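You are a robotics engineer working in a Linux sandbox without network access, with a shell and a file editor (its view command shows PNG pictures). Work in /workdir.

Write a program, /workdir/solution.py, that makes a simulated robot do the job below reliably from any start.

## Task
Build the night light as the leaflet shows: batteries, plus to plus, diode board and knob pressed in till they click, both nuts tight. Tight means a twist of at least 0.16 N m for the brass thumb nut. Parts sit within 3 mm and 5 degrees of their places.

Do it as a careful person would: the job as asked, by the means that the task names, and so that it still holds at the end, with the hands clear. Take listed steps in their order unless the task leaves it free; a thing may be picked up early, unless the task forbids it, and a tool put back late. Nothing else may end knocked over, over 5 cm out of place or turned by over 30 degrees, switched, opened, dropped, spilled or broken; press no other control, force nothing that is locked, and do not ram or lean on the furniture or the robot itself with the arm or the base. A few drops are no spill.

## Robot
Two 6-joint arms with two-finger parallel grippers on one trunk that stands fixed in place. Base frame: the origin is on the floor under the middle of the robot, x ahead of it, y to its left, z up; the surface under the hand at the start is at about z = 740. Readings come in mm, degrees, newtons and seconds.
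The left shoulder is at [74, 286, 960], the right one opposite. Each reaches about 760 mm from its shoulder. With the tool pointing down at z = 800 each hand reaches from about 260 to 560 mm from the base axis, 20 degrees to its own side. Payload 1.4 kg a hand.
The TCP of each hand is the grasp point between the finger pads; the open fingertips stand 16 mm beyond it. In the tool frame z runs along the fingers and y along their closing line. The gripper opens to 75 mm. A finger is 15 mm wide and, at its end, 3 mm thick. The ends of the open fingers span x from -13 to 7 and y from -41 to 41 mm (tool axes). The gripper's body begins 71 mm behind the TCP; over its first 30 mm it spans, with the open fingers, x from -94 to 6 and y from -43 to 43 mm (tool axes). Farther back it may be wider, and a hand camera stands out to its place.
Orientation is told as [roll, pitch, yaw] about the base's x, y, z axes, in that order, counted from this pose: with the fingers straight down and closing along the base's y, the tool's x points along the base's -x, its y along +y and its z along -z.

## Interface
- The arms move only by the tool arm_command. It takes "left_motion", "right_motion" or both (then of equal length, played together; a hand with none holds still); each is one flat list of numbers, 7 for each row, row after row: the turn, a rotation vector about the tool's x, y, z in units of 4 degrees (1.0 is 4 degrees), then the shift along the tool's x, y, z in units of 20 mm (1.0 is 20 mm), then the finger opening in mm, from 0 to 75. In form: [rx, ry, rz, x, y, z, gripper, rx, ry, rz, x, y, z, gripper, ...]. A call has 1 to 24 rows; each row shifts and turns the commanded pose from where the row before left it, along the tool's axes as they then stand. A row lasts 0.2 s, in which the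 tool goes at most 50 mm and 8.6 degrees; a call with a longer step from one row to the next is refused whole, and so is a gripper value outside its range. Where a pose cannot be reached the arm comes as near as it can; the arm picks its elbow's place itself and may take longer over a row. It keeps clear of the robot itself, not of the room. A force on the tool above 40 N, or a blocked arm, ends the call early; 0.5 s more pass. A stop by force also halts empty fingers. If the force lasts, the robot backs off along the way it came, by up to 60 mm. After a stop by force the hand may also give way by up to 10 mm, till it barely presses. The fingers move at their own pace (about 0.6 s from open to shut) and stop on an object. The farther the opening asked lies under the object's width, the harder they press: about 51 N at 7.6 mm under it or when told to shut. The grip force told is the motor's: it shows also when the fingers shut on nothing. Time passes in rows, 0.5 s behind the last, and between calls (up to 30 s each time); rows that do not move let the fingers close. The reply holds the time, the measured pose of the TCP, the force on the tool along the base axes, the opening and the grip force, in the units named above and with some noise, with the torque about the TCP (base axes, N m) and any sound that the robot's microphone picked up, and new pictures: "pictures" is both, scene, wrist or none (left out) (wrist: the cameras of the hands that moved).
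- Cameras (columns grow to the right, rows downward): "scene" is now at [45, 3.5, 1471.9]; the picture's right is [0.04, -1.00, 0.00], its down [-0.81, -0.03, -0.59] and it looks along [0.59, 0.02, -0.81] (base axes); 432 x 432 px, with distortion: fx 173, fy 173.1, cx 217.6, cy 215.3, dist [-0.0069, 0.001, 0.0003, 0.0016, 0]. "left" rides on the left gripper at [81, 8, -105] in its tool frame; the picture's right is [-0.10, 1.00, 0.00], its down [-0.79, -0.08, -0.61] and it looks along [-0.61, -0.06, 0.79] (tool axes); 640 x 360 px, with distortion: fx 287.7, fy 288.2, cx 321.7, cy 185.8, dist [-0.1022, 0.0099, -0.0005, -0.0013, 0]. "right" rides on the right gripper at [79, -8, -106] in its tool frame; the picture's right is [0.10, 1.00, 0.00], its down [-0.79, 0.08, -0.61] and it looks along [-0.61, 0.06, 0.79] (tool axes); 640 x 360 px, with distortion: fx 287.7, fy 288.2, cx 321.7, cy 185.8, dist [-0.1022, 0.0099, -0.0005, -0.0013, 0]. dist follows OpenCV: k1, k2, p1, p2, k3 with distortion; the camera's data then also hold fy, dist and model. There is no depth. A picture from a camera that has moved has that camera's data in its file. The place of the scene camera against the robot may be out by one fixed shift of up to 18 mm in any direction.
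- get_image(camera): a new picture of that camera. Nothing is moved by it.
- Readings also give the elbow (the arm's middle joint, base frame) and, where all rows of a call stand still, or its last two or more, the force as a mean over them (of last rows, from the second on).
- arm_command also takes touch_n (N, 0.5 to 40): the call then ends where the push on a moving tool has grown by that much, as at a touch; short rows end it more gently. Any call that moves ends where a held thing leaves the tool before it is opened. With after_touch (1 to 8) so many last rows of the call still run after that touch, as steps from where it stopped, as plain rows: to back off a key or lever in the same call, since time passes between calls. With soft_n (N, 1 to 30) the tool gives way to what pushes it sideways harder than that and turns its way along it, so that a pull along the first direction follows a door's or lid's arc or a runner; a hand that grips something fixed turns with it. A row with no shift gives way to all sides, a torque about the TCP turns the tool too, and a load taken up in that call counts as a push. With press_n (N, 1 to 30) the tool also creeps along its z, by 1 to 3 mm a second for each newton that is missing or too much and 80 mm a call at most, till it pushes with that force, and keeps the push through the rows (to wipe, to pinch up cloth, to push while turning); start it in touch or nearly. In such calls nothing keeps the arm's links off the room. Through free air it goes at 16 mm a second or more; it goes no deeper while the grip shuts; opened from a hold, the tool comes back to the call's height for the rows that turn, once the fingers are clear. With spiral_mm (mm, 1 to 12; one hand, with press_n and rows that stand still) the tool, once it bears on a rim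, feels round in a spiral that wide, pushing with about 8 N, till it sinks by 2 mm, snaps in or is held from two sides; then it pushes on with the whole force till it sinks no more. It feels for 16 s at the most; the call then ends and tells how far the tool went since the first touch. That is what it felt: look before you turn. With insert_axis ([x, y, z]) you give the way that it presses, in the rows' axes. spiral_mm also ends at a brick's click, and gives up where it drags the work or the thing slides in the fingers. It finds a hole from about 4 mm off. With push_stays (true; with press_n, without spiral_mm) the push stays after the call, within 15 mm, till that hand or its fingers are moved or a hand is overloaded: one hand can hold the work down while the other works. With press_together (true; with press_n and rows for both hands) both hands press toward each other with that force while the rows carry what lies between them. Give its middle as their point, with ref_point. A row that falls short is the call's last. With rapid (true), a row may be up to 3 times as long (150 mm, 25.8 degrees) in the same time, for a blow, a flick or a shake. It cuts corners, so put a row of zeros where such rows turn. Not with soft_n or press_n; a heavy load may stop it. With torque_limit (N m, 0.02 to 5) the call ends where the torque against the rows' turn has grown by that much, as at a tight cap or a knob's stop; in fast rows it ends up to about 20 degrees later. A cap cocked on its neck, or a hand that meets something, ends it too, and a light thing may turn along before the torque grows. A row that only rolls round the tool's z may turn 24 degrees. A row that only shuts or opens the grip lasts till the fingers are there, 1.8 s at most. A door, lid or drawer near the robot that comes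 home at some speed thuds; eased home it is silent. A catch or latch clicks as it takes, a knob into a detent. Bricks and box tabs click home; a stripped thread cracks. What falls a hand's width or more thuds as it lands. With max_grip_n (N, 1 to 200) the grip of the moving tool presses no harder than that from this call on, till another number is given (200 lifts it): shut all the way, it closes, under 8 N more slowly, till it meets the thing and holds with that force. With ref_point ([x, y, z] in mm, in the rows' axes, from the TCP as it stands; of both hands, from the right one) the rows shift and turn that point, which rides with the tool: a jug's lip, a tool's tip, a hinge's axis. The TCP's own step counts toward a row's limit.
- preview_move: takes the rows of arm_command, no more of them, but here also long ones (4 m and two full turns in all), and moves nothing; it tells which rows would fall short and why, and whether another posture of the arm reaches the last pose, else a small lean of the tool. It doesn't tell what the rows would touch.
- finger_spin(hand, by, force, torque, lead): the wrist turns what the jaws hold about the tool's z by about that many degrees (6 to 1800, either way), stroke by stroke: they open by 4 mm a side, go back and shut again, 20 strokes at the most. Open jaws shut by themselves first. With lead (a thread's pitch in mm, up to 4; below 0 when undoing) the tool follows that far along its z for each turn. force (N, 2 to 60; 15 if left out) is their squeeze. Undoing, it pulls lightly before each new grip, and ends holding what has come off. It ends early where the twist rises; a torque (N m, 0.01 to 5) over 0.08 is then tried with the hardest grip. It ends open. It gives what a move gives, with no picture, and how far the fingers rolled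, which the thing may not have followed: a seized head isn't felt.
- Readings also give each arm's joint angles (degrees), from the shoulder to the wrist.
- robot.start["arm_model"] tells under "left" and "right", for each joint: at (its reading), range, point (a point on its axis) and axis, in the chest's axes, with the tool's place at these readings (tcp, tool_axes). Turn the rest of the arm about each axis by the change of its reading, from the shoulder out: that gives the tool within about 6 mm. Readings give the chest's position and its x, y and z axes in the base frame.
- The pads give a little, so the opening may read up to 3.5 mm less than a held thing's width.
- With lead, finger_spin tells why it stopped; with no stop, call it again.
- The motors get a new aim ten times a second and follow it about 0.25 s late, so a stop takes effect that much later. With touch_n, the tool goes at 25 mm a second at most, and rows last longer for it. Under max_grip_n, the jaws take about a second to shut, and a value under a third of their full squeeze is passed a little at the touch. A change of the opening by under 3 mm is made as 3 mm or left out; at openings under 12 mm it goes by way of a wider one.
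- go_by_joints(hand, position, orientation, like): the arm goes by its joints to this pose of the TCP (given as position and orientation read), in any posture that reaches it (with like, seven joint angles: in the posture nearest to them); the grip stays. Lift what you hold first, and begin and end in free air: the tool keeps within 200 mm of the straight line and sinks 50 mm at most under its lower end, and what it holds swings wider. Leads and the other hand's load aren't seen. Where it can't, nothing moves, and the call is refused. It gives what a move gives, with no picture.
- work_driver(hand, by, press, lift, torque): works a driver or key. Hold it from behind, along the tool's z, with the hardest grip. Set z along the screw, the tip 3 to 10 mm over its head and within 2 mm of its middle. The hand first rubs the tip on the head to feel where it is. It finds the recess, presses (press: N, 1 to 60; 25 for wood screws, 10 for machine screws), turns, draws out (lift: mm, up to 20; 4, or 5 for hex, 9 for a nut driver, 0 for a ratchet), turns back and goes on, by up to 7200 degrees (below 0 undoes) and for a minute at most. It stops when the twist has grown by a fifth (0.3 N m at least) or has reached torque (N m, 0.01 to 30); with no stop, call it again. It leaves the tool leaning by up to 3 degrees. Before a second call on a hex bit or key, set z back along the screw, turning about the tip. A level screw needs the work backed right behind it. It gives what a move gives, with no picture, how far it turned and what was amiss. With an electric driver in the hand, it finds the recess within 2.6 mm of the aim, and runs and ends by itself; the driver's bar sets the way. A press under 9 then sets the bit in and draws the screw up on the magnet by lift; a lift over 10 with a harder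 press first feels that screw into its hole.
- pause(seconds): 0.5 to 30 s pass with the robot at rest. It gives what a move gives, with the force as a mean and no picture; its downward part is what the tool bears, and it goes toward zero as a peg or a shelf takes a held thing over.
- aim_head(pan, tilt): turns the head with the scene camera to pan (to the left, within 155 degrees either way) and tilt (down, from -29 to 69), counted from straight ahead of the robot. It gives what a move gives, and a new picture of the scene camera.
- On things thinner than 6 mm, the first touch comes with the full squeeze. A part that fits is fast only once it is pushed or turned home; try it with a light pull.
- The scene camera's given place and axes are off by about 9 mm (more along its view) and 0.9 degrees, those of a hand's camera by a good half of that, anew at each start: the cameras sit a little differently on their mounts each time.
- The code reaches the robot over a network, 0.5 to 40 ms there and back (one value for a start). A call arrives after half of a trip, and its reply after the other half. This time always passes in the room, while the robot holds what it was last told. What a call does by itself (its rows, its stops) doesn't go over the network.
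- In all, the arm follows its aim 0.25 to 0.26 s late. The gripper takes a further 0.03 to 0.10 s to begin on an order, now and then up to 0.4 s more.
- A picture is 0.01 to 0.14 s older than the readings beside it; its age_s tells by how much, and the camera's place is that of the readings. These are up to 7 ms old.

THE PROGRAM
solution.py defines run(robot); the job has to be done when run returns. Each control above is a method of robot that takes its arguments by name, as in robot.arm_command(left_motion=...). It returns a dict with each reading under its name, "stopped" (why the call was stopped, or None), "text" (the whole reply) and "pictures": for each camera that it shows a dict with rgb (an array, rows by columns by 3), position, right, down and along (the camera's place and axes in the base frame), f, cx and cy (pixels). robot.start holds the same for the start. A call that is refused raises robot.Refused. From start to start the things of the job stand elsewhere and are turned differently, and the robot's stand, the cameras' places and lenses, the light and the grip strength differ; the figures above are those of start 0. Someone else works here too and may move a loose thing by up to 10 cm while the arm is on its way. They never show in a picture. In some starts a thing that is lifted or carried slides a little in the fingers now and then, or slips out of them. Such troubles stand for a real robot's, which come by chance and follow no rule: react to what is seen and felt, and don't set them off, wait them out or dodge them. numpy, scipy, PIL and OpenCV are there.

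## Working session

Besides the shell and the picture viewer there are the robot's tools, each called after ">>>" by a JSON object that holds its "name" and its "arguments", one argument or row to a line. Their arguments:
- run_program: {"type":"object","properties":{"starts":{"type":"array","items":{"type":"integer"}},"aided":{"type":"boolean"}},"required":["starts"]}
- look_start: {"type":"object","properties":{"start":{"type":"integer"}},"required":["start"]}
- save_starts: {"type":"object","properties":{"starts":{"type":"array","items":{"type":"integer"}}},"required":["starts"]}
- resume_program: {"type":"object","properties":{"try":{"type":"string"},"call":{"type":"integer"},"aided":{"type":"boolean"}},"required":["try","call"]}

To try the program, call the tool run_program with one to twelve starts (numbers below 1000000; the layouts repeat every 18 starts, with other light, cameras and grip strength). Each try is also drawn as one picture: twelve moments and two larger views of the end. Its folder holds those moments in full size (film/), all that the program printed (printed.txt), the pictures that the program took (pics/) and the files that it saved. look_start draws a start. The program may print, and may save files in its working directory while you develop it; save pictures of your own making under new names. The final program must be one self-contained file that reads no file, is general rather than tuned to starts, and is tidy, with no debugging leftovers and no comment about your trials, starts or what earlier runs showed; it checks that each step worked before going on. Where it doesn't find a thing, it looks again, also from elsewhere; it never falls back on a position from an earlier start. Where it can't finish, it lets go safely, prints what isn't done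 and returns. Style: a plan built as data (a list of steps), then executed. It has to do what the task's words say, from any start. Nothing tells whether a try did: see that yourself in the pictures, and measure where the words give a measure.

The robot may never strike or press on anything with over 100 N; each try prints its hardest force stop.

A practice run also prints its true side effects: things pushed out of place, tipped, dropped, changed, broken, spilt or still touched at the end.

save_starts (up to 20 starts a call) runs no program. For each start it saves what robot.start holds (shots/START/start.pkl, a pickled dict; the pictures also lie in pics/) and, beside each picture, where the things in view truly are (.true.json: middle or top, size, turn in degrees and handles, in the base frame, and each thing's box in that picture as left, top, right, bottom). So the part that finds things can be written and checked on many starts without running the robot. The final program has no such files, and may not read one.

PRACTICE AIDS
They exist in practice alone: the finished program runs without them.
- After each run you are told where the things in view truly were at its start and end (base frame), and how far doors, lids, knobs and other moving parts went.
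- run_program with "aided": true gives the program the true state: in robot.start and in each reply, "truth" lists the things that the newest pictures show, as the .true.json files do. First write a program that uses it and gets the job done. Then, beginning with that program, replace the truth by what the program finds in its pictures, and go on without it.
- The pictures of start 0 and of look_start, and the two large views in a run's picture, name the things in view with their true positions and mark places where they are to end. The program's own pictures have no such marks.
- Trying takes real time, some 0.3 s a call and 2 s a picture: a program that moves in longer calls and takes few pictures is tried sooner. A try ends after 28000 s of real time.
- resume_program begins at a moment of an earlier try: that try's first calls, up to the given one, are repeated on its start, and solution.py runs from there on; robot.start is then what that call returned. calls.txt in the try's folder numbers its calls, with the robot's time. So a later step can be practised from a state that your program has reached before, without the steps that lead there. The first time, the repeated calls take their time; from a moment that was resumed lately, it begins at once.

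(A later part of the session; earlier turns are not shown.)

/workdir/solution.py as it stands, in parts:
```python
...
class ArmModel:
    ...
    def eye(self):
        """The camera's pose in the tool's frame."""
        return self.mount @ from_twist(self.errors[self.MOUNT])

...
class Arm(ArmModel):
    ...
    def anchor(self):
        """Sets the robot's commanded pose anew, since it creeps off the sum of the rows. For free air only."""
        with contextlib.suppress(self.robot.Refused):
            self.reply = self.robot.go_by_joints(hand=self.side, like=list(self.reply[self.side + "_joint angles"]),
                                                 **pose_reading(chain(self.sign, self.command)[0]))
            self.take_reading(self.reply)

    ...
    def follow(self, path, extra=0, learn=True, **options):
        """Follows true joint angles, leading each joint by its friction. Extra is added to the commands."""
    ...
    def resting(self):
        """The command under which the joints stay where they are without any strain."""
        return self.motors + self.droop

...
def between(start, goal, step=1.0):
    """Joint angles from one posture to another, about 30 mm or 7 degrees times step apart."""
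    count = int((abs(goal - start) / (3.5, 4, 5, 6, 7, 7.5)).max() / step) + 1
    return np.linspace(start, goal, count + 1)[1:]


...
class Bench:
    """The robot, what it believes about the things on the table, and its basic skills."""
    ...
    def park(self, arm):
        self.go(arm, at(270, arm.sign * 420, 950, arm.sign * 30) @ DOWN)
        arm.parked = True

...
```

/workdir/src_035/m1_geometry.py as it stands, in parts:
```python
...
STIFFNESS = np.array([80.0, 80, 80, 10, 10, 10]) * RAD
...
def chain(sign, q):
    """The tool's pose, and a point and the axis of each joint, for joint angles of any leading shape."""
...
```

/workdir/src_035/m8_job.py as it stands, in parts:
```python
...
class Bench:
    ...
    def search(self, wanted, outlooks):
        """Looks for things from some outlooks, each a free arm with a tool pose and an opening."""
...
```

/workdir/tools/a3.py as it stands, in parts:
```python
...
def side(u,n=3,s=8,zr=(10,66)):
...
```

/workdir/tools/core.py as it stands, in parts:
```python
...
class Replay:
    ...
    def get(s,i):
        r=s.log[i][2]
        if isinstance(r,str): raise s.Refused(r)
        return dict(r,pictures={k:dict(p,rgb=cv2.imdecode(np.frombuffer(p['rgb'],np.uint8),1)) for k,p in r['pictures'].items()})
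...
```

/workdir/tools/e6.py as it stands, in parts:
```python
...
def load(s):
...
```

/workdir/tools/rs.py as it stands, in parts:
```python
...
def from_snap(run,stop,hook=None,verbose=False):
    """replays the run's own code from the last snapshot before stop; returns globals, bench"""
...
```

```bash
cd /workdir; cat > tools/w2.py <<'E'
# w2.py run a b : my command less motors, against what the force reading implies
from rs import *
run,a,b=sys.argv[1],int(sys.argv[2]),int(sys.argv[3])
def hook(G):
    old=G['Arm'].play
    def play(s,commands,*x,**k):
        m=s.motors.copy(); old(s,commands,*x,**k); n=s.robot.n
        if n>=a:
            T,P,A=chain(s.sign,s.motors); F=np.array(s.reply[s.side+'_ft_force']); M=np.array(s.reply[s.side+'_torque'])
            tau=(A*np.cross(T[:3,3]-P,F)).sum(1)/1000+A@M
            d=s.command-s.motors
            print(n,s.side[0],'mine',d[1:5],'implied',(-tau/STIFFNESS)[1:5],'diff',(-tau/STIFFNESS-d)[1:5],'moved',(s.motors-m)[1:5],file=sys.stderr)
    G['Arm'].play=play
from_snap(run,b,hook)
E
python3 tools/w2.py 035_start61 132 190 2>&1; sed -n 1,206p src/m1_geometry.py | grep -n "def joints_for" -A32
```

```text
132 r mine [ 1.45 -1.17 -1.22  1.45] implied [-0.24 -0.79 -4.78 -0.75] diff [-1.69  0.38 -3.57 -2.2 ] moved [ 31.52 -11.53 -24.91  17.91]
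133 r mine [ 1.41  1.03 -1.33  0.91] implied [ 0.41  0.21 -0.17  1.49] diff [-1.   -0.81  1.15  0.58] moved [ 3.37  1.62 -4.61  0.96]
134 r mine [ 1.44  0.64 -1.14 -1.05] implied [ 0.25  0.14  0.04 -0.15] diff [-1.19 -0.49  1.18  0.89] moved [ 2.29  1.25 -3.34 -0.72]
135 r mine [ 0.13 -0.23 -0.15 -0.2 ] implied [ 0.06  0.2   1.17 -0.31] diff [-0.06  0.43  1.31 -0.11] moved [-0.05  0.03 -0.13  0.12]
136 r mine [ 0.11 -0.23 -0.14 -0.2 ] implied [-0.06  0.04  0.45  0.49] diff [-0.17  0.27  0.59  0.69] moved [ 0.02 -0.   -0.01 -0.  ]
137 r mine [-2.47 -1.01  0.96 -0.1 ] implied [-0.59 -0.16  1.24  0.81] diff [1.88 0.86 0.28 0.91] moved [-2.16 -1.65  4.52  0.02]
140 r mine [ 0.88 -1.09 -1.39 -1.03] implied [-1.04 -1.25 -7.76 -0.17] diff [-1.92 -0.15 -6.38  0.87] moved [ 27.43 -55.29  12.14 -24.36]
141 r mine [-2.51  1.07 -1.58  1.09] implied [ 0.48  1.13  8.74 -0.29] diff [ 2.99  0.06 10.32 -1.38] moved [-0.25  4.07 -4.54  0.47]
142 r mine [-2.6   0.59 -1.23  0.1 ] implied [0.41 1.19 9.57 0.19] diff [ 3.01  0.6  10.8   0.09] moved [-0.32  0.63 -0.57 -0.1 ]
143 r mine [-2.79 -1.38  1.06  0.07] implied [-1.06 -0.36  1.43  0.22] diff [1.73 1.01 0.37 0.15] moved [-0.02 -0.12  0.06 -0.07]
145 r mine [-0.97 -0.12 -0.45 -0.29] implied [-0.48  0.17  3.9  -0.18] diff [0.49 0.29 4.35 0.11] moved [0.04 0.11 0.04 0.29]
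146 r mine [-0.91 -0.17 -0.3  -0.08] implied [ 0.88  1.2   7.51 -0.56] diff [ 1.8   1.37  7.81 -0.48] moved [-0.01  0.16 -0.12  0.08]
147 r mine [-2.28 -0.72  0.96 -1.13] implied [0.07 0.86 7.9  0.15] diff [2.35 1.58 6.94 1.28] moved [-0.85  0.71 -0.03 -0.48]
149 r mine [-0.76 -1.8   1.44 -0.28] implied [ 0.55  1.33 10.04 -0.17] diff [1.31 3.13 8.6  0.11] moved [-0.06  1.79 -1.85  0.28]
150 r mine [-0.86 -0.32  0.01 -0.08] implied [-0.12  0.53  5.41  0.08] diff [0.74 0.85 5.4  0.16] moved [ 0.04  0.31 -0.42  0.09]
151 r mine [-0.8  -0.44  0.05  0.01] implied [ 0.59  1.07  7.25 -0.83] diff [ 1.38  1.51  7.19 -0.84] moved [-0.02  0.43 -0.47 -0.01]
152 r mine [-0.84 -0.01 -0.4  -0.1 ] implied [1.   1.15 6.02 0.95] diff [1.84 1.16 6.42 1.04] moved [ 0.02  0.   -0.02  0.1 ]
153 r mine [-0.82 -0.01 -0.42  0.  ] implied [0.51 0.83 5.28 0.02] diff [1.33 0.84 5.7  0.02] moved [-0.  0.  0.  0.]
154 r mine [ 0.9  -3.17  2.43 -1.2 ] implied [-1.02 -1.15 -6.23  0.35] diff [-1.92  2.01 -8.65  1.55] moved [ 0.09 -1.03  1.18 -0.38]
155 r mine [ 0.85 -1.68  1.16 -0.87] implied [-1.12 -1.37 -8.03 -0.32] diff [-1.97  0.31 -9.19  0.55] moved [ 0.05 -2.    1.78 -0.32]
157 r mine [-0.76 -0.49 -0.06 -0.5 ] implied [-0.7  -0.53 -1.88 -0.17] diff [ 0.07 -0.04 -1.82  0.34] moved [-0.06 -0.    0.04  0.51]
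158 r mine [-0.79 -0.52  0.01 -0.39] implied [-0.3   0.02  1.55  0.42] diff [0.49 0.53 1.55 0.81] moved [-0.03  0.02 -0.03  0.39]
159 r mine [-0.8  -0.5   0.24  0.  ] implied [-0.18  0.1   1.92 -1.42] diff [ 0.61  0.59  1.68 -1.42] moved [-0.02  0.01 -0.26 -0.  ]
160 r mine [-0.88 -0.03 -0.05  0.1 ] implied [-1.15 -1.04 -4.69 -0.42] diff [-0.27 -1.01 -4.64 -0.52] moved [ 0.06 -0.47  0.03 -0.09]
161 r mine [-0.86  0.37 -1.45  0.09] implied [-1.12 -0.91 -3.59 -0.36] diff [-0.26 -1.28 -2.14 -0.45] moved [ 0.04 -0.86  1.43 -0.09]
162 r mine [ 0.9   1.33 -1.9  -1.23] implied [ 0.11 -0.07 -1.43  0.49] diff [-0.78 -1.4   0.47  1.72] moved [ 0.01  0.68 -0.88 -0.41]
163 r mine [ 0.59  1.65 -2.06 -1.15] implied [0.6  0.48 1.74 0.  ] diff [ 0.02 -1.17  3.8   1.15] moved [ 0.31  0.11 -0.29 -0.16]
165 r mine [-0.78 -0.08 -0.56 -0.25] implied [-0.62 -0.42 -1.26 -0.35] diff [ 0.16 -0.34 -0.7  -0.09] moved [-0.04  0.22 -0.01  0.19]
166 r mine [ 1.67  0.05 -0.54 -0.05] implied [-0.43 -0.52 -3.17  0.22] diff [-2.09 -0.58 -2.62  0.27] moved [ 0.13  0.08 -0.03 -0.02]
167 r mine [ 1.44  0.79 -0.08  0.41] implied [ 0.39 -0.22 -3.62  1.22] diff [-1.05 -1.01 -3.54  0.81] moved [ 0.42 -0.02  0.31 -0.4 ]
169 r mine [-2.83 -0.88  0.43  0.05] implied [-0.48  0.09  3.2  -0.68] diff [ 2.35  0.97  2.77 -0.73] moved [-0.23 -1.38  1.94 -0.11]
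172 l mine [ 0.92  0.76 -1.92 -0.94] implied [ 0.26  0.27  0.4  -0.92] diff [-0.67 -0.49  2.32  0.02] moved [  9.73  32.99 -63.42 -12.16]
173 r mine [-2.71 -0.78  0.4   0.02] implied [-0.38  0.04  2.28  0.04] diff [2.32 0.82 1.88 0.02] moved [-0.08 -0.12  0.04  0.03]
176 l mine [-1.05 -1.07  1.47  0.86] implied [-0.2  -0.21  0.67  0.75] diff [ 0.85  0.86 -0.8  -0.11] moved [ -9.07 -33.65  62.91  12.8 ]
177 r mine [-2.38  0.4  -0.87  0.88] implied [0.05 0.77 7.08 0.02] diff [ 2.43  0.38  7.95 -0.86] moved [-0.76  3.33 -3.94  0.88]
178 r mine [-0.94 -1.62  1.14 -1.06] implied [-1.06 -0.96 -4.17 -0.08] diff [-0.13  0.66 -5.3   0.98] moved [ 0.1  -1.01  1.2  -0.59]
180 r mine [-0.88 -0.34 -0.09 -0.29] implied [-0.25 -0.08  0.4   0.71] diff [0.63 0.26 0.49 1.  ] moved [ 0.05 -0.   -0.04  0.14]
182 r mine [ 1.51 -0.38 -0.18 -0.13] implied [-0.22 -0.51 -3.84  0.09] diff [-1.73 -0.13 -3.66  0.22] moved [ 0.1   0.04  0.05 -0.02]
183 r mine [1.46 0.04 0.71 0.07] implied [ 0.79  0.5   0.97 -0.04] diff [-0.67  0.46  0.26 -0.11] moved [ 0.39  0.26 -0.03 -0.14]
185 r mine [-2.9  -0.27  0.82 -0.17] implied [-0.49  0.15  3.94 -0.49] diff [ 2.41  0.42  3.12 -0.32] moved [-0.21 -2.32  1.86  0.01]
187 r mine [-2.71  0.47 -1.11  1.04] implied [-0.01  0.94  8.9   0.42] diff [ 2.7   0.46 10.01 -0.62] moved [-0.09  2.47 -2.3   0.22]
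188 r mine [-2.69 -1.21  0.76 -0.  ] implied [-0.85 -0.11  3.    0.75] diff [1.84 1.1  2.24 0.76] moved [-0.03 -1.02  0.92 -0.15]
190 r mine [-0.87 -0.41 -0.83 -0.18] implied [-0.35  0.07  2.25  0.16] diff [0.52 0.48 3.08 0.34] moved [0.04 0.11 0.83 0.03]
157:def joints_for(sign, T):
158-    """Joint angles for tool poses of any leading shape; NaN where out of reach."""
159-    R = T[..., :3, :3]
160-    w = T[..., :3, 3] - R @ WRIST_TO_TCP - shoulder(sign)
161-    swing = np.arctan2(w[..., 1], w[..., 0])
162-    c, s = np.cos(swing)[..., None], np.sin(swing)[..., None]
163-    M = R @ DOWN[:3, :3]
164-    ahead, across = c * M[..., 0, :] + s * M[..., 1, :], c * M[..., 1, :] - s * M[..., 0, :]
165-    pitch = np.arctan2(ahead[..., 2], M[..., 2, 2])
166-    lean = np.arcsin(np.clip(-across[..., 2], -1, 1))
167-    roll = np.arctan2(across[..., 0], across[..., 1])
168-    out = np.hypot(w[..., 0], w[..., 1]) + WRIST_LINK * np.sin(pitch) - 20
169-    up = w[..., 2] + WRIST_LINK * np.cos(pitch)
170-    cosine = (out ** 2 + up ** 2 - UPPER_ARM ** 2 - FOREARM ** 2) / (2 * UPPER_ARM * FOREARM)
171-    bend = np.where(abs(cosine) < 1, np.arccos(np.clip(cosine, -1, 1)), np.nan)
172-    q2 = np.arctan2(out, up) - np.arctan2(FOREARM * np.sin(bend), UPPER_ARM + FOREARM * np.cos(bend))
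173-    q3 = bend + FOREARM_BEND
174-    return np.stack([-sign * swing, q2, q3, pitch + np.pi - q2 - q3,
175-                     np.pi / 2 + sign * lean, sign * roll], -1) / RAD
176-
177-
178-def read_motors(reply, side, sign):
179-    """The joint angles that agree best with both the rounded angles and the rounded pose of a reply."""
180-    q = np.delete(reply[side + "_joint angles"], 2)
181-    (tool, points, axes), T = chain(sign, q), read_pose(reply, side)
182-    J = np.c_[RAD * np.cross(axes, tool[:3, 3] - points), axes]
183-    miss = np.r_[(T - tool)[:3, 3], to_twist(T @ inverse(tool))[3:]]
184-    return q + np.linalg.solve(J @ J.T + np.eye(6), J @ miss)
185-
186-
187-def joint_room(q):
188-    """Degrees left to the nearest joint limit."""
189-    return np.nan_to_num(np.minimum(q - JOINT_LOW, JOINT_HIGH - q), nan=-99).min(-1)
```

```bash
cd /workdir; cat tools/build.sh; cat > tools/x1.py <<'E'


def _run(robot):
    b=Bench(robot); a=b.arms[1]; b.park(b.arms[0])
    for q in ([49,54,47,47,86,-12],[30,45,36,60,90,10],[20,30,75,70,90,10]):
        q=np.array(q,float); a.anchor(); a.follow(between(a.joints,q)); a.anchor()
        for mode in ('rapid','plain','plain2','rapid2','step'):
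            out=[]
            for j,size in ((3,2.4),(3,-2.4),(3,2.8),(3,-2.8),(3,-2.0),(3,2.0),(4,2.6),(4,-2.6)):
                rest,before=a.resting(),a.motors.copy(); k=np.eye(6)[j]*size
                if mode=='rapid': a.play([rest+k,rest],rapid=True)
                if mode=='plain': a.play([rest+k,rest])
                if mode=='plain2': a.play([rest+k*.4,rest+k*.8,rest+k*.4,rest])
                if mode=='rapid2': a.play([rest+k*.4,rest+k*.8,rest+k*.4,rest],rapid=True)
                if mode=='step': a.play([rest+k*.7]*2+[rest]*1)
                t=a.reply['time_s']; out.append((a.motors-before)[1:5])
            out=np.array(out); print(q[2],mode,'t',t,'J3',out[:,1],'J4',out[:6,2],'J5',out[6:,3])
E
cat solution.py tools/x1.py > /tmp/s.py; cp solution.py /tmp/solution_keep.py; cp /tmp/s.py solution.py
```

```text
#!/bin/bash
# build.sh dev|final
cd /workdir
if [ "$1" = final ]; then cat src/m[1-9]*.py | grep -v '# dbg$' > solution.py; else cat src/m[1-9]*.py src/z_debug.py > solution.py; fi
python3 -m py_compile solution.py && wc -l solution.py
```

>>> {"name": "run_program", "arguments": {
  "starts": [61,60]
}}

```text
start 61: the program ran to its end; ended at 156 s after 131 calls; force stops 0; side effects: none; picture: runs/036_start61/film.png
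truly, at the start (base frame, mm): night light base middle [472.0, 153.0, 769.0], turned 131.0 degrees; walnut frame middle [421.0, 585.0, 761.0], turned -94.0 degrees; white acrylic frame middle [633.0, 550.0, 755.0], turned -73.0 degrees; slotted top plate middle [518.0, 489.0, 761.0], turned -90.0 degrees; orange acrylic pane middle [523.0, -79.0, 775.0], turned -90.0 degrees; green acrylic pane middle [598.0, -207.0, 793.0], turned -90.0 degrees; blue acrylic pane middle [598.0, -79.0, 810.0], turned -90.0 degrees; diode board middle [460.0, -226.0, 751.0], turned 116.0 degrees; dimmer knob middle [463.0, -22.0, 753.0], turned 88.0 degrees; blue battery middle [377.0, -25.0, 753.0], turned 155.0 degrees; blue battery middle [393.0, -116.0, 753.0], turned 156.0 degrees; brass thumb nut middle [344.0, -286.0, 747.0], turned -102.0 degrees; brass thumb nut middle [334.0, -165.0, 747.0], turned -50.0 degrees; frame parts board middle [518.0, 489.0, 748.0], turned -90.0 degrees; pane parts board middle [503.0, -145.0, 750.0], turned -90.0 degrees; night light leaflet middle [787.0, 131.0, 873.0], turned -92.0 degrees
truly, at the end (base frame, mm): night light base middle [472.0, 153.0, 769.0], turned 131.0 degrees; walnut frame middle [421.0, 585.0, 761.0], turned -94.0 degrees; white acrylic frame middle [633.0, 550.0, 755.0], turned -73.0 degrees; slotted top plate middle [518.0, 489.0, 761.0], turned -90.0 degrees; orange acrylic pane middle [523.0, -79.0, 775.0], turned -90.0 degrees; green acrylic pane middle [598.0, -207.0, 793.0], turned -90.0 degrees; blue acrylic pane middle [598.0, -79.0, 810.0], turned -90.0 degrees; diode board middle [460.0, -226.0, 751.0], turned 116.0 degrees; dimmer knob middle [463.0, -22.0, 753.0], turned 88.0 degrees; blue battery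 middle [377.0, -25.0, 753.0], turned 155.0 degrees; blue battery middle [393.0, -116.0, 753.0], turned 156.0 degrees; brass thumb nut middle [344.0, -286.0, 747.0], turned -102.0 degrees; brass thumb nut middle [334.0, -165.0, 747.0], turned -50.0 degrees; pane parts board middle [503.0, -145.0, 750.0], turned -90.0 degrees; frame parts board middle [518.0, 489.0, 748.0], turned -90.0 degrees
47.0 rapid t 18.3 J3 [ 0.   -0.03  0.02  0.02  0.95 -0.02  0.03 -0.  ] J4 [ 0.2  -0.34  0.41 -0.64 -0.7   0.03] J5 [ 0.49 -0.08]
47.0 plain t 25.9 J3 [-0.04 -0.01  0.02  0.02  0.04 -0.06  0.03  0.01] J4 [ 0.27 -0.34  0.33 -0.76 -0.1   0.38] J5 [ 0.49 -0.26]
47.0 plain2 t 36.7 J3 [-0.   -0.01  0.12  0.13 -0.05  0.23 -0.02 -0.01] J4 [ 0.1  -0.72  0.34 -0.7  -0.53  0.01] J5 [ 0.22 -0.21]
47.0 rapid2 t 47.5 J3 [-0.06 -0.07 -0.04 -0.01  0.06  0.05 -0.01  0.01] J4 [ 0.42 -0.36  0.08 -0.83 -0.42  0.15] J5 [ 0.32 -0.21]
47.0 step t 56.7 J3 [ 0.01 -0.06  0.02  0.12 -0.06 -0.06  0.01 -0.01] J4 [ 0.05 -0.22  0.31 -0.67 -0.1   0.58] J5 [ 0.2 -0.2]
36.0 rapid t 68.3 J3 [-1.1  -1.08  0.03  0.79  1.19  0.81  0.61  0.07] J4 [ 0.39 -0.19  0.65 -1.06 -0.98 -0.07] J5 [ 0.39 -0.31]
36.0 plain t 75.9 J3 [-0.1   1.93  0.47  0.37 -0.07  0.08  0.46  0.56] J4 [ 0.33 -1.2   0.12 -1.04  0.01  0.1 ] J5 [ 0.29 -0.47]
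36.0 plain2 t 86.7 J3 [ 1.43  0.29 -0.27  0.08  0.79  1.19  0.03  0.09] J4 [-0.18 -0.69  0.11 -0.62 -1.09 -0.03] J5 [ 0.31 -0.45]
36.0 rapid2 t 97.5 J3 [-0.01  0.26  0.56  0.67  0.44 -0.01  0.22  0.04] J4 [ 0.08 -0.93  0.06 -1.45 -0.84  0.37] J5 [ 0.22 -0.49]
36.0 step t 106.7 J3 [ 0.03  0.04  0.24  0.39  0.55 -0.    0.37  0.08] J4 [ 0.07 -0.57  0.25 -1.2  -0.75 -0.01] J5 [ 0.39 -0.31]
75.0 rapid t 117.7 J3 [ 0.03 -0.02 -0.02 -0.02 -0.03  0.01  0.    0.  ] J4 [ 0.23 -0.39  0.44 -0.76 -0.22 -0.  ] J5 [ 0.3  -0.31]
75.0 plain t 125.4 J3 [ 0.03 -0.02  0.03 -0.02  0.02  0.01 -0.02  0.01] J4 [ 0.14 -0.68  0.22 -1.01 -0.4  -0.  ] J5 [ 0.29 -0.3 ]
75.0 plain2 t 136.2 J3 [-0.01  0.    0.01  0.03  0.02  0.01 -0.01  0.02] J4 [ 0.12 -0.48  0.12 -1.17 -0.81 -0.01] J5 [ 0.2  -0.39]
75.0 rapid2 t 147.0 J3 [ 0.03  0.    0.04  0.02  0.    0.01 -0.   -0.01] J4 [ 0.02 -0.72  0.2  -1.03 -0.76 -0.03] J5 [ 0.21 -0.2 ]
75.0 step t 156.2 J3 [-0.03  0.01  0.02 -0.02  0.01 -0.03  0.01  0.02] J4 [ 0.28 -0.3   0.64 -0.83 -0.54  0.2 ] J5 [ 0.21 -0.21]

start 60: the program ran to its end; ended at 156 s after 132 calls; force stops 0; side effects: none; picture: runs/036_start60/film.png
truly, at the start (base frame, mm): night light base middle [447.0, 39.0, 769.0], turned 137.0 degrees; walnut frame middle [366.0, 334.0, 761.0], turned 80.0 degrees; white acrylic frame middle [587.0, 385.0, 758.0], turned -68.0 degrees; slotted top plate middle [477.0, 323.0, 761.0], turned -86.0 degrees; orange acrylic pane middle [523.0, -229.0, 775.0], turned -90.0 degrees; green acrylic pane middle [598.0, -357.0, 793.0], turned -90.0 degrees; blue acrylic pane middle [598.0, -229.0, 810.0], turned -90.0 degrees; diode board middle [354.0, -425.0, 749.0], turned 76.0 degrees; blue battery middle [337.0,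 -272.0, 747.0], turned -83.0 degrees; blue battery middle [405.0, -174.0, 753.0], turned 22.0 degrees; brass thumb nut middle [665.0, -421.0, 747.0], turned -72.0 degrees; frame parts board middle [477.0, 323.0, 748.0], turned -86.0 degrees; pane parts board middle [503.0, -295.0, 750.0], turned -90.0 degrees
truly, at the end (base frame, mm): night light base middle [447.0, 39.0, 769.0], turned 137.0 degrees; walnut frame middle [366.0, 334.0, 761.0], turned 80.0 degrees; white acrylic frame middle [587.0, 385.0, 758.0], turned -68.0 degrees; slotted top plate middle [477.0, 323.0, 761.0], turned -86.0 degrees; orange acrylic pane middle [523.0, -229.0, 775.0], turned -90.0 degrees; green acrylic pane middle [598.0, -357.0, 793.0], turned -90.0 degrees; blue acrylic pane middle [598.0, -229.0, 810.0], turned -90.0 degrees; diode board middle [354.0, -425.0, 749.0], turned 76.0 degrees; dimmer knob middle [552.0, -148.0, 747.0], turned -39.0 degrees; blue battery middle [337.0, -272.0, 747.0], turned -83.0 degrees; blue battery middle [405.0, -174.0, 753.0], turned 22.0 degrees; brass thumb nut middle [657.0, -334.0, 747.0], turned 159.0 degrees; brass thumb nut middle [665.0, -421.0, 747.0], turned -72.0 degrees; pane parts board middle [503.0, -295.0, 750.0], turned -90.0 degrees; frame parts board middle [477.0, 323.0, 748.0], turned -86.0 degrees
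47.0 rapid t 21.3 J3 [-0.18  0.16  0.23  0.22 -0.04 -0.04  0.13  0.12] J4 [ 0.13 -0.37  0.56 -0.98 -0.13  0.37] J5 [ 0.72 -0.39]
47.0 plain t 28.7 J3 [ 0.2   0.16  0.1  -0.02  0.24  0.7   0.14  0.35] J4 [-0.02 -0.53  0.33 -0.25 -0.54  0.08] J5 [ 0.48 -0.36]
47.0 plain2 t 39.4 J3 [ 0.43  0.54  0.51 -0.01  1.65  0.19  0.49  0.37] J4 [ 0.15 -0.77  0.1  -0.49 -0.77  0.09] J5 [ 0.78 -0.23]
47.0 rapid2 t 49.9 J3 [0.54 0.21 0.45 0.51 0.41 0.61 0.16 0.08] J4 [ 0.16 -0.7   0.17 -0.99 -0.39 -0.11] J5 [ 0.61 -0.31]
47.0 step t 58.9 J3 [0.3  0.13 0.58 0.01 0.1  0.18 0.46 0.39] J4 [ 0.01 -0.86  0.37 -0.28 -0.11 -0.04] J5 [ 0.51 -0.34]
36.0 rapid t 69.8 J3 [ 0.18 -0.5   0.3   0.18  0.89  0.15 -0.21  0.34] J4 [ 0.45 -0.2   0.68 -0.66 -0.69  0.22] J5 [ 0.2  -0.57]
36.0 plain t 77.2 J3 [-0.1   1.05 -0.02  0.23  0.07  1.12  0.09  0.22] J4 [ 0.42 -0.34  0.27 -0.65 -0.06 -0.07] J5 [ 0.44 -0.58]
36.0 plain2 t 87.9 J3 [0.41 0.92 0.61 0.67 0.09 0.56 0.02 0.13] J4 [ 0.41 -0.19  0.41 -0.52 -0.13  0.09] J5 [ 0.23 -0.6 ]
36.0 rapid2 t 98.6 J3 [ 0.17  0.24  0.2   0.34  0.54  0.1  -0.01 -0.01] J4 [ 0.27 -0.07  0.54 -0.84 -0.27  0.42] J5 [ 0.51 -0.55]
36.0 step t 107.9 J3 [ 0.11 -0.    0.35 -0.24  0.19  1.39  0.65  0.6 ] J4 [ 0.63 -0.63  0.63 -0.22 -0.02 -0.08] J5 [ 0.42 -0.63]
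75.0 rapid t 118.7 J3 [ 0.02  0.   -0.   -0.01 -0.03  0.04  0.01 -0.  ] J4 [ 0.53 -0.37  0.67 -0.33 -0.08  0.29] J5 [ 0.41 -0.51]
75.0 plain t 126.1 J3 [ 0.04 -0.02  0.01 -0.04 -0.01  0.05 -0.07  0.07] J4 [ 0.08 -0.37  0.59 -0.62 -0.11  0.15] J5 [ 0.41 -0.67]
75.0 plain2 t 136.7 J3 [-0.   -0.02  0.02 -0.03  0.01  0.01  0.03  0.01] J4 [ 0.28 -0.25  0.58 -0.38 -0.08  0.1 ] J5 [ 0.39 -0.68]
75.0 rapid2 t 147.3 J3 [-0.03  0.03 -0.01  0.01  0.03 -0.03 -0.03  0.05] J4 [ 0.17 -0.36  0.67 -0.47 -0.19  0.08] J5 [ 0.34 -0.63]
75.0 step t 156.3 J3 [-0.01 -0.05 -0.01  0.02  0.02  0.06 -0.07  0.06] J4 [ 0.43 -0.43  0.79 -0.38 -0.09  0.21] J5 [ 0.43 -0.66]
```

```bash
cd /workdir; cp /tmp/solution_keep.py solution.py; cat > tools/w3.py <<'E'
# J3 jumps in nudges against elbow angle; landings against elbow angle
from core import *
import re
rows=[]
for d in sorted(glob.glob('/workdir/runs/03[45]_*')):
    L=pickle.load(open(d+'/log.pkl','rb')); last={}
    for n,kw,r in L:
        if isinstance(r,str) or n=='get_image': continue
        for side in ('left','right'):
            q=np.delete(r[side+'_joint angles'],2)
            if side+'_motion' in kw and kw.get('rapid') and len(kw[side+'_motion'])==14 and 'torque_limit' not in kw: rows.append((q[2],*(q-last[side])[1:3]))
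            last[side]=q
R=np.array(rows)
for a,b in itertools.pairwise((20,35,40,45,50,55,60,70,80,100,140)):
    x=R[(R[:,0]>=a)&(R[:,0]<b)]
    if len(x): print(a,b,len(x),'J3 rms %.2f'%x[:,2].std(),'>0.3: %.2f'%(abs(x[:,2])>.3).mean(),'>0.8: %.2f'%(abs(x[:,2])>.8).mean(),'mean %.2f'%x[:,2].mean(),'J2 rms %.2f'%x[:,1].std())
out=[]
for d in sorted(glob.glob('/workdir/runs/03[45]_*')):
    cur=None
    for l in open(d+'/notes.txt'):
        if l.startswith('=='): cur=[d[-8:],l.split()[1],0,0]; out.append(cur)
        if l.startswith('    hover'): cur[2]+=1; cur[3]=float(re.findall(r'\[([^\]]*)\]',l)[1].split()[2])
O=[o for o in out if o[2]]
for a,b in itertools.pairwise((20,40,45,50,55,60,70,80,100,140)):
    x=[o for o in O if a<=o[3]<b]; print(a,b,len(x),'mean lands %.2f'%np.mean([o[2] for o in x]),[(o[0][-3:],o[1],o[2]) for o in x if o[2]>2])
E
python3 tools/w3.py
```

```text
20 35 2 J3 rms 0.30 >0.3: 0.50 >0.8: 0.00 mean -0.40 J2 rms 0.45
35 40 27 J3 rms 0.44 >0.3: 0.37 >0.8: 0.04 mean -0.02 J2 rms 0.29
40 45 64 J3 rms 0.40 >0.3: 0.25 >0.8: 0.05 mean -0.10 J2 rms 0.13
45 50 126 J3 rms 0.36 >0.3: 0.22 >0.8: 0.06 mean -0.10 J2 rms 0.07
50 55 131 J3 rms 0.20 >0.3: 0.11 >0.8: 0.01 mean 0.02 J2 rms 0.09
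55 60 170 J3 rms 0.09 >0.3: 0.01 >0.8: 0.00 mean 0.00 J2 rms 0.05
60 70 506 J3 rms 0.08 >0.3: 0.01 >0.8: 0.00 mean 0.00 J2 rms 0.05
70 80 626 J3 rms 0.17 >0.3: 0.00 >0.8: 0.00 mean 0.01 J2 rms 0.11
80 100 787 J3 rms 0.23 >0.3: 0.00 >0.8: 0.00 mean 0.01 J2 rms 0.13
100 140 984 J3 rms 0.31 >0.3: 0.01 >0.8: 0.01 mean 0.02 J2 rms 0.22
20 40 0 mean lands nan []
40 45 3 mean lands 2.67 [('t43', 'diode', 6)]
45 50 4 mean lands 2.25 [('t61', 'diode', 6)]
50 55 9 mean lands 1.22 []
55 60 13 mean lands 1.31 [('t33', 'blue', 5)]
60 70 36 mean lands 1.44 [('t26', 'green', 3), ('t60', 'walnut', 8), ('t67', 'top', 6)]
70 80 58 mean lands 1.21 [('t34', 'blue', 3), ('t38', 'blue', 4), ('t60', 'top', 4)]
80 100 63 mean lands 1.32 [('t21', 'top', 4), ('t38', 'second', 5), ('t43', 'first', 3), ('t43', 'second', 5), ('t48', 'knob', 3), ('t59', 'first', 3)]
100 140 77 mean lands 1.48 [('t23', 'white', 5), ('t26', 'walnut', 3), ('t34', 'top', 3), ('t38', 'top', 8), ('t43', 'second', 6), ('t54', 'blue', 6), ('t56', 'top', 4), ('t59', 'knob', 3)]
numpy/_core/fromnumeric.py:3860: RuntimeWarning: Mean of empty slice.
  return _methods._mean(a, axis=axis, dtype=dtype,
numpy/_core/_methods.py:144: RuntimeWarning: invalid value encountered in scalar divide
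  ret = ret.dtype.type(ret / rcount)
```

```bash
cd /workdir; cat > tools/w4.py <<'E'
# landings by part: belief offset, gap, truth; and whether it was the last
import glob,re,sys
import numpy as np
for d in sorted(glob.glob('/workdir/runs/'+sys.argv[1]+'_*')):
    on=False; rows=[]
    for l in open(d+'/notes.txt'):
        if l.startswith('=='): on=sys.argv[2] in l
        if on and l.startswith('    landed'):
            v=re.findall(r'\[([^\]]*)\]',l); g=float(re.search(r'\] (-?[\d.]+)(e-\d+)? ?(TRUE|$)',l.strip()).group(1)); o=np.array(v[1].split(),float)
            t=np.array(v[2].split(),float) if len(v)>2 else None
            rows.append(f"({o[0]:.1f},{o[1]:.1f}|{g:.1f})"+(f"T({t[0]:.1f},{t[1]:.1f},{t[2]:.0f})" if t is not None else ''))
        if on and l.startswith('    press'): rows.append('p'+l.split()[1]+('!' if 'snap' in l else ''))
    if len([r for r in rows if r[0]=='('])>=int(sys.argv[3]): print(d[-9:],re.sub(r'(p\d+ )+','',' '.join(rows)+' ') if 0 else re.sub(r'(p\d+ )+(p\d+)',r'\2',' '.join(rows)))
E
python3 tools/w4.py '03[245]' diode 1; echo; python3 tools/w4.py '03[45]' knob 2; echo;  python3 tools/w4.py '03[45]' battery 3
```

```text
_start107 (-0.8,0.1|-6.4)T(39.4,0.3,21) p17!
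2_start31 (0.3,-0.7|-2.9)T(39.9,-0.7,26) p17!
2_start36 (0.2,-0.1|-6.9)T(40.0,0.0,21) p17!
2_start38 (0.4,0.3|-7.3)T(39.4,0.3,22) p12!
2_start40 (-2.1,-0.3|-1.6)T(37.0,-1.0,28) (-0.2,-0.1|-7.6)T(39.0,0.0,21) p17!
2_start43 (-1.2,0.1|-0.4)T(36.9,0.3,28) (-0.6,0.4|0.2)T(37.9,0.1,28) (1.8,0.5|-3.5)T(41.0,0.5,24) p17!
2_start45 (0.7,0.4|-6.8)T(40.5,0.6,22) p17!
4_start19 (0.7,0.8|-2.2)T(41.1,0.7,27) p17!
4_start21 (-0.6,-0.2|-6.9)T(40.0,0.0,21) p17!
4_start23 (0.3,-0.1|-7.4)T(40.0,0.0,21) p17!
4_start26 (0.2,0.3|-7.4)T(40.3,0.2,22) p17!
4_start28 (-0.4,0.0|-5.8)T(40.0,0.0,23) p17!
4_start29 (-0.0,-0.2|-7.4)T(39.8,-1.1,21) p17!
4_start33 (0.2,-0.1|-7.3)T(40.3,-0.2,22) p17!
4_start34 (0.1,-0.5|-2.8)T(40.0,-1.0,26) p17!
4_start38 (0.1,0.2|-5.1)T(40.3,-0.2,22) p12!
4_start40 (-0.5,-0.1|-6.0)T(40.0,0.0,23) p17!
4_start43 (-1.3,0.1|-0.8)T(38.1,0.1,28) (-1.9,0.9|-0.4)T(36.7,0.4,28) (-0.2,-0.9|-0.6)T(38.6,-0.8,28) (-0.8,-0.4|-0.4)T(38.6,-0.8,28) (-0.2,0.8|-0.7)T(38.9,0.6,27) (1.4,0.4|-6.5)T(40.3,0.2,22) p17!
4_start48 (0.9,0.0|-3.2)T(40.3,0.2,25) p17!
_start125 (-0.0,-0.1|-7.5)T(40.8,0.7,21) p17!
5_start54 (0.6,0.1|-6.7)T(40.0,0.0,22) p22!
5_start55 (-0.3,-1.0|-2.3)T(39.8,-1.1,26) p17!
5_start56 (1.2,0.1|-3.5)T(40.3,-0.2,24) p17!
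5_start59 (-0.3,0.1|-4.8)T(41.0,0.0,24) p12!
5_start60 (0.6,0.4|-6.5)T(39.4,0.3,23) p22!
5_start61 (1.0,-2.0|-0.2)T(40.4,-2.0,28) (1.2,-0.8|-1.3)T(40.8,-0.7,27) (6.2,-3.6|0.2)T(45.9,-3.5,29) (7.3,-0.2|0.3)T(46.6,-0.8,28) (5.2,1.0|-0.1)T(44.8,0.5,28) (1.2,-0.1|-1.2)T(40.8,-0.7,27)
5_start62 (0.7,0.0|-7.1)T(40.3,0.2,21) p17!
5_start63 (0.9,-0.4|-2.3)T(39.6,0.2,26) p17!
5_start65 (0.2,-0.9|-2.1)T(40.3,-0.2,27) p17!
5_start67 (0.1,-1.3|-2.8)T(38.6,-1.9,27) p17!
5_start68 (-0.1,-1.0|-2.9)T(39.9,-1.2,26) p17!

4_start48 (0.2,-0.2|-0.3)T(-25.9,-0.7,64) (0.2,0.3|-2.9)T(-24.2,0.3,59) (0.5,0.3|-4.2)T(-24.2,0.3,57) p17!
5_start55 (1.7,0.9|3.3)T(-21.5,0.5,64) (-0.4,0.7|-4.7)T(-23.7,0.6,57) p22!
5_start59 (-0.4,0.3|-1.5)T(-24.0,0.2,61) (1.1,1.1|1.3)T(-23.0,0.2,64) (-0.5,0.4|-4.2)T(-24.0,0.2,58) p17!
5_start68 (0.5,-0.6|-0.1)T(-22.3,-1.3,64) (0.1,0.5|-5.2)T(-24.2,-0.1,56) p17!

4_start23 (-1.1,-2.6|-3.5)T(-62.0,9.0,33) p12! (-0.2,-2.3|-3.0)T(-63.0,-13.0,33) p31 (0.3,-1.0|-3.0)T(-62.0,-13.0,33) p31 (0.5,-2.8|-3.2)T(-62.0,-15.0,33) p31 (0.3,-2.2|-2.9)T(-62.0,-13.0,33) p12!
4_start43 (-1.7,-0.5|-0.2)T(-63.8,10.5,36) (-0.5,0.1|0.7)T(-64.3,11.4,36) (1.9,-0.4|-2.9)T(-62.4,10.1,32) p12! (0.6,-1.4|-2.7)T(-61.5,-13.6,33) p12!
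5_start67 (-0.0,-0.5|-4.6)T(-61.8,11.1,32) p8! (-0.0,0.2|-0.0)T(-63.1,-11.3,35) (-0.1,-0.5|-4.2)T(-62.1,-11.7,32) p12!
5_start68 (0.4,-0.7|-1.8)T(-61.6,10.6,34) p12! (-1.4,-1.4|-0.5)T(-64.2,-12.8,35) (0.8,-1.4|-2.6)T(-62.0,-12.7,33) p12!
```

```bash
cd /workdir; for p in walnut white top; do echo $p; python3 tools/w4.py '03[45]' $p 2; done; echo nut; python3 tools/w4.py '03[45]' nut 3; echo blue;  python3 tools/w4.py '03[45]' blue 2
```

```text
walnut
4_start21 (-2.5,0.7|-6.3)T(1.0,0.0,49) (0.3,0.2|-3.5)T(1.0,0.0,52)
4_start26 (-0.7,0.6|0.8)T(-2.2,-0.1,59) (-0.3,-0.1|1.1)T(-2.2,-0.1,59) (1.1,-0.8|-6.7)T(-0.9,-0.5,50)
5_start60 (0.5,-0.5|-2.5)T(0.0,0.0,54) (0.3,-0.1|-2.1)T(0.0,0.0,55) (3.8,-2.4|0.6)T(3.0,-2.9,60) (3.1,-1.8|-0.4)T(2.1,-2.4,60) (0.8,-0.2|-1.6)T(0.0,0.0,58) (0.7,-0.3|-0.9)T(0.9,-0.5,59) (3.2,-1.1|-1.9)T(2.6,-1.5,58) (0.3,-0.4|-4.4)T(0.0,0.0,54)
5_start62 (0.7,-0.7|-1.6)T(-0.4,-1.4,56) (0.7,-0.6|-4.0)T(-0.9,-0.5,53)
5_start67 (-1.5,-0.7|0.8)T(-1.7,-1.4,58) (-0.6,-0.1|-7.2)T(-1.3,-0.5,51)
white
4_start23 (-22.9,-0.2|-5.3)T(-1.0,0.0,53) (-4.0,-3.1|-6.8)T(19.0,-3.0,52) (-1.4,-3.3|-5.5)T(24.0,-3.0,53) (-1.7,-4.1|-5.5)T(23.0,-4.0,52) (-0.7,-2.8|-5.2)T(24.0,-3.0,52)
5_start54 (1.0,2.3|-0.3)T(1.0,2.0,58) (-0.1,-0.2|-5.1)T(-1.0,-1.0,53)
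5_start60 (1.3,1.2|-1.4)T(1.4,0.4,58) (0.6,0.4|-4.8)T(0.0,0.0,54)
5_start67 (-0.1,0.2|-7.4)T(-0.9,0.4,50) (0.1,0.5|-5.3)T(-0.9,0.4,53)
top
4_start21 (0.6,0.6|-5.5)T(2.0,1.0,58) (0.5,1.0|-4.1)T(2.0,2.0,60) (2.2,1.1|-3.8)T(4.0,2.0,60) (-0.6,0.6|-6.6)T(1.0,2.0,58)
4_start34 (-0.6,-1.3|-5.2)T(-2.0,-2.0,58) (-0.5,-0.7|-4.7)T(-2.0,-1.0,59) (0.3,-0.2|-7.8)T(-1.0,-1.0,56)
4_start38 (0.7,0.9|-4.9)T(1.9,1.2,58) (0.6,1.0|-3.7)T(1.9,1.2,59) (2.2,0.4|-3.7)T(2.7,0.7,60) (3.3,1.7|-3.7)T(4.6,2.0,60) (2.5,2.2|-3.6)T(3.7,2.5,60) (3.4,0.6|-3.6)T(4.1,1.1,60) (4.2,1.0|-4.0)T(5.5,1.5,60) (-0.2,-0.5|-8.0)T(1.4,0.4,53)
5_start56 (1.5,-1.0|-4.0)T(1.7,-1.0,58) (1.6,0.1|-4.0)T(2.2,-0.1,58) (1.6,-0.1|-3.8)T(2.2,-0.1,58) (1.2,-0.1|-7.4)T(0.9,-0.5,54)
5_start60 (0.7,-0.3|-4.5)T(0.9,-0.5,58) (0.9,0.4|-3.7)T(1.4,0.4,58) (0.9,0.6|-3.6)T(1.4,0.4,58) (0.3,-0.3|-6.6)T(0.0,0.0,55)
5_start67 (-0.8,-0.7|-4.5)T(-1.7,-1.4,58) (-0.5,-0.7|-3.9)T(-1.7,-1.4,59) (-0.7,-0.5|-4.8)T(-2.6,-1.0,58) (-2.5,-0.9|-2.2)T(-4.0,-1.5,61) (-0.9,0.6|-3.5)T(-2.2,-0.1,60) (-0.0,-0.2|-8.2)T(-1.3,-0.5,55)
nut
4_start21 (-2.5,0.7|-6.3)T(1.0,0.0,49) (0.3,0.2|-3.5)T(1.0,0.0,52) (-1.0,-2.5|4.7)T(106.0,-2.0,60) (-0.8,-0.4|-0.8)T(104.0,1.0,58) (-0.2,0.9|-0.8)T(-104.0,-0.2,59)
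4_start26 (-0.7,0.6|0.8)T(-2.2,-0.1,59) (-0.3,-0.1|1.1)T(-2.2,-0.1,59) (1.1,-0.8|-6.7)T(-0.9,-0.5,50) (0.0,0.4|0.1)T(104.8,0.5,58) (-0.7,-0.5|-1.6)T(-103.8,-0.4,58)
4_start28 (0.7,0.4|-3.4)T(1.0,1.0,54) (-0.8,0.4|-0.0)T(104.0,0.0,58) (0.1,0.4|-1.9)T(-104.0,-1.0,58)
4_start33 (-0.9,-0.0|-6.9)T(-0.0,0.0,50) (-0.3,-0.9|-2.4)T(104.4,0.9,59) (-0.1,0.7|-1.7)T(-104.4,0.9,58)
4_start34 (-0.7,-0.6|-5.0)T(-1.0,0.0,54) (0.2,-0.3|-0.4)T(104.0,0.0,61) (0.3,0.3|-0.8)T(104.0,-1.0,58) (-0.2,-0.1|-1.5)T(-104.0,-1.0,58)
4_start38 (1.0,0.3|-5.0)T(0.9,-0.5,53) (-0.6,0.3|-1.7)T(103.9,0.0,58) (0.1,-1.2|5.8)T(-100.7,-0.2,60) (-0.2,-1.8|3.7)T(-102.6,-1.5,60) (1.1,-1.2|3.9)T(-101.2,-1.1,60) (-1.6,-0.1|2.0)T(-103.8,0.4,58) (-0.7,0.4|0.3)T(-104.3,-0.5,58)
4_start40 (0.3,0.6|-4.0)T(0.0,1.0,53) (0.5,0.1|-1.1)T(104.0,0.0,58) (1.6,1.0|-3.8)T(-104.0,-0.6,58) (1.5,1.0|-2.7)T(-104.1,0.4,58) (0.6,-0.4|-1.3)T(-104.1,0.4,58)
4_start43 (0.3,-0.6|-5.1)T(0.5,-0.9,52) (-0.8,0.4|-3.5)T(103.9,-0.0,58) (-0.6,0.2|0.5)T(-104.2,0.1,60) (1.4,1.9|0.7)T(-104.0,-0.7,56) (1.3,2.0|0.9)T(-104.4,0.2,56) (1.5,1.8|0.3)T(-103.6,0.2,56) (1.3,2.1|1.5)T(-103.2,-0.7,56) (0.7,1.3|-0.8)T(-104.2,-1.1,56) (0.8,1.1|-1.1)T(-103.5,-0.3,58) (1.3,1.6|0.0)T(-103.3,1.0,59) (1.3,1.4|0.1)T(-102.8,0.9,59) (0.2,1.7|-1.1)T(-104.1,-0.7,57) (-5.8,1.0|-1.7)T(-103.4,-1.3,57) (0.9,1.2|-0.3)T(-103.2,1.3,60)
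4_start48 (-1.6,-1.5|-8.5)T(-0.9,-0.5,52) (-0.0,0.1|-0.9)T(104.3,1.3,59) (-0.4,0.0|-1.9)T(-104.3,0.5,58)
_start125 (0.7,0.3|-3.7)T(1.4,0.4,54) (-0.4,0.2|-0.9)T(103.1,0.5,58) (-0.1,-0.3|-0.2)T(-103.9,-1.9,60)
5_start54 (-0.6,-0.5|-7.9)T(-1.0,-1.0,49) (-0.1,0.1|-0.1)T(104.0,1.0,60) (-0.5,0.7|-1.1)T(-104.0,0.8,59)
5_start55 (-0.9,0.0|-8.2)T(0.0,0.0,49) (0.1,-0.5|-1.5)T(103.4,-0.8,58) (-0.0,0.6|-1.5)T(-103.1,1.3,58)
5_start56 (0.6,-0.0|-5.8)T(0.9,-0.5,53) (-0.3,-0.2|-1.4)T(104.4,0.9,58) (-0.2,-0.1|-1.7)T(-103.9,-0.0,58)
5_start59 (-0.5,-0.9|-4.0)T(-1.0,-1.0,54) (-2.1,-1.8|-5.3)T(104.0,1.0,61) (0.4,-0.5|-2.9)T(107.0,2.0,63) (0.4,0.3|0.7)T(106.0,1.0,62) (-0.1,0.4|-1.9)T(-104.0,1.2,58)
5_start60 (0.5,-0.5|-2.5)T(0.0,0.0,54) (0.3,-0.1|-2.1)T(0.0,0.0,55) (3.8,-2.4|0.6)T(3.0,-2.9,60) (3.1,-1.8|-0.4)T(2.1,-2.4,60) (0.8,-0.2|-1.6)T(0.0,0.0,58) (0.7,-0.3|-0.9)T(0.9,-0.5,59) (3.2,-1.1|-1.9)T(2.6,-1.5,58) (0.3,-0.4|-4.4)T(0.0,0.0,54) (-1.0,0.5|-0.5)T(103.9,0.0,58) (0.5,0.3|-2.4)T(-103.8,0.4,58)
5_start62 (0.7,-0.7|-1.6)T(-0.4,-1.4,56) (0.7,-0.6|-4.0)T(-0.9,-0.5,53) (-0.3,0.7|0.8)T(103.4,0.8,58) (-0.7,-0.6|-2.3)T(-103.8,-0.8,58)
5_start63 (-0.6,-0.4|-9.2)T(-0.9,-0.4,48) (-0.6,-0.7|-2.9)T(103.8,0.2,58) (0.3,-0.3|-0.4)T(-103.8,1.6,58)
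5_start65 (-0.8,-0.2|-6.5)T(-0.9,0.5,51) (-0.4,-0.2|-1.5)T(104.4,0.9,60) (0.8,0.3|-0.3)T(-104.2,-0.1,58)
5_start67 (-1.5,-0.7|0.8)T(-1.7,-1.4,58) (-0.6,-0.1|-7.2)T(-1.3,-0.5,51) (-0.4,0.3|-0.4)T(103.0,0.1,60) (1.5,-0.5|1.5)T(-103.8,-0.1,58)
5_start68 (0.2,-0.7|-4.9)T(0.5,-0.9,52) (-0.6,0.2|1.0)T(103.4,0.8,61) (-0.1,0.6|-1.2)T(-104.3,0.5,58)
blue
4_start33 (-0.8,3.0|6.7)T(39.1,17.8,110) (2.6,0.2|-6.2)T(37.3,16.6,106) (-2.4,1.3|4.1)T(35.0,16.7,111) (-2.0,2.9|4.2)T(34.7,18.1,111) (0.3,0.1|-8.8)T(35.9,16.2,102)
4_start34 (-2.5,-0.1|-5.7)T(43.7,16.8,106) (-3.3,-0.2|-5.2)T(43.7,16.8,105) (0.4,-0.3|-8.3)T(44.7,15.8,102)
4_start38 (10.5,-7.0|10.4)T(41.1,8.1,111) (-4.3,7.8|-0.6)T(32.2,21.0,110) (4.7,-1.2|-6.0)T(38.2,13.2,105) (-2.5,0.3|-11.8)T(36.4,14.1,98)
5_start54 (-3.6,1.9|5.5)T(41.6,16.6,112) (-3.7,-0.5|-3.3)T(41.5,14.6,106) (0.0,1.5|2.5)T(45.6,16.4,112) (-3.9,-0.5|-3.5)T(41.5,14.6,106) (-3.6,0.5|1.9)T(42.6,15.5,112) (-0.9,-0.2|-8.7)T(43.5,14.5,101)
5_start62 (-0.1,-1.4|-7.3)T(43.2,14.8,102) (2.9,-1.3|-13.9)T(43.2,14.8,97)
```

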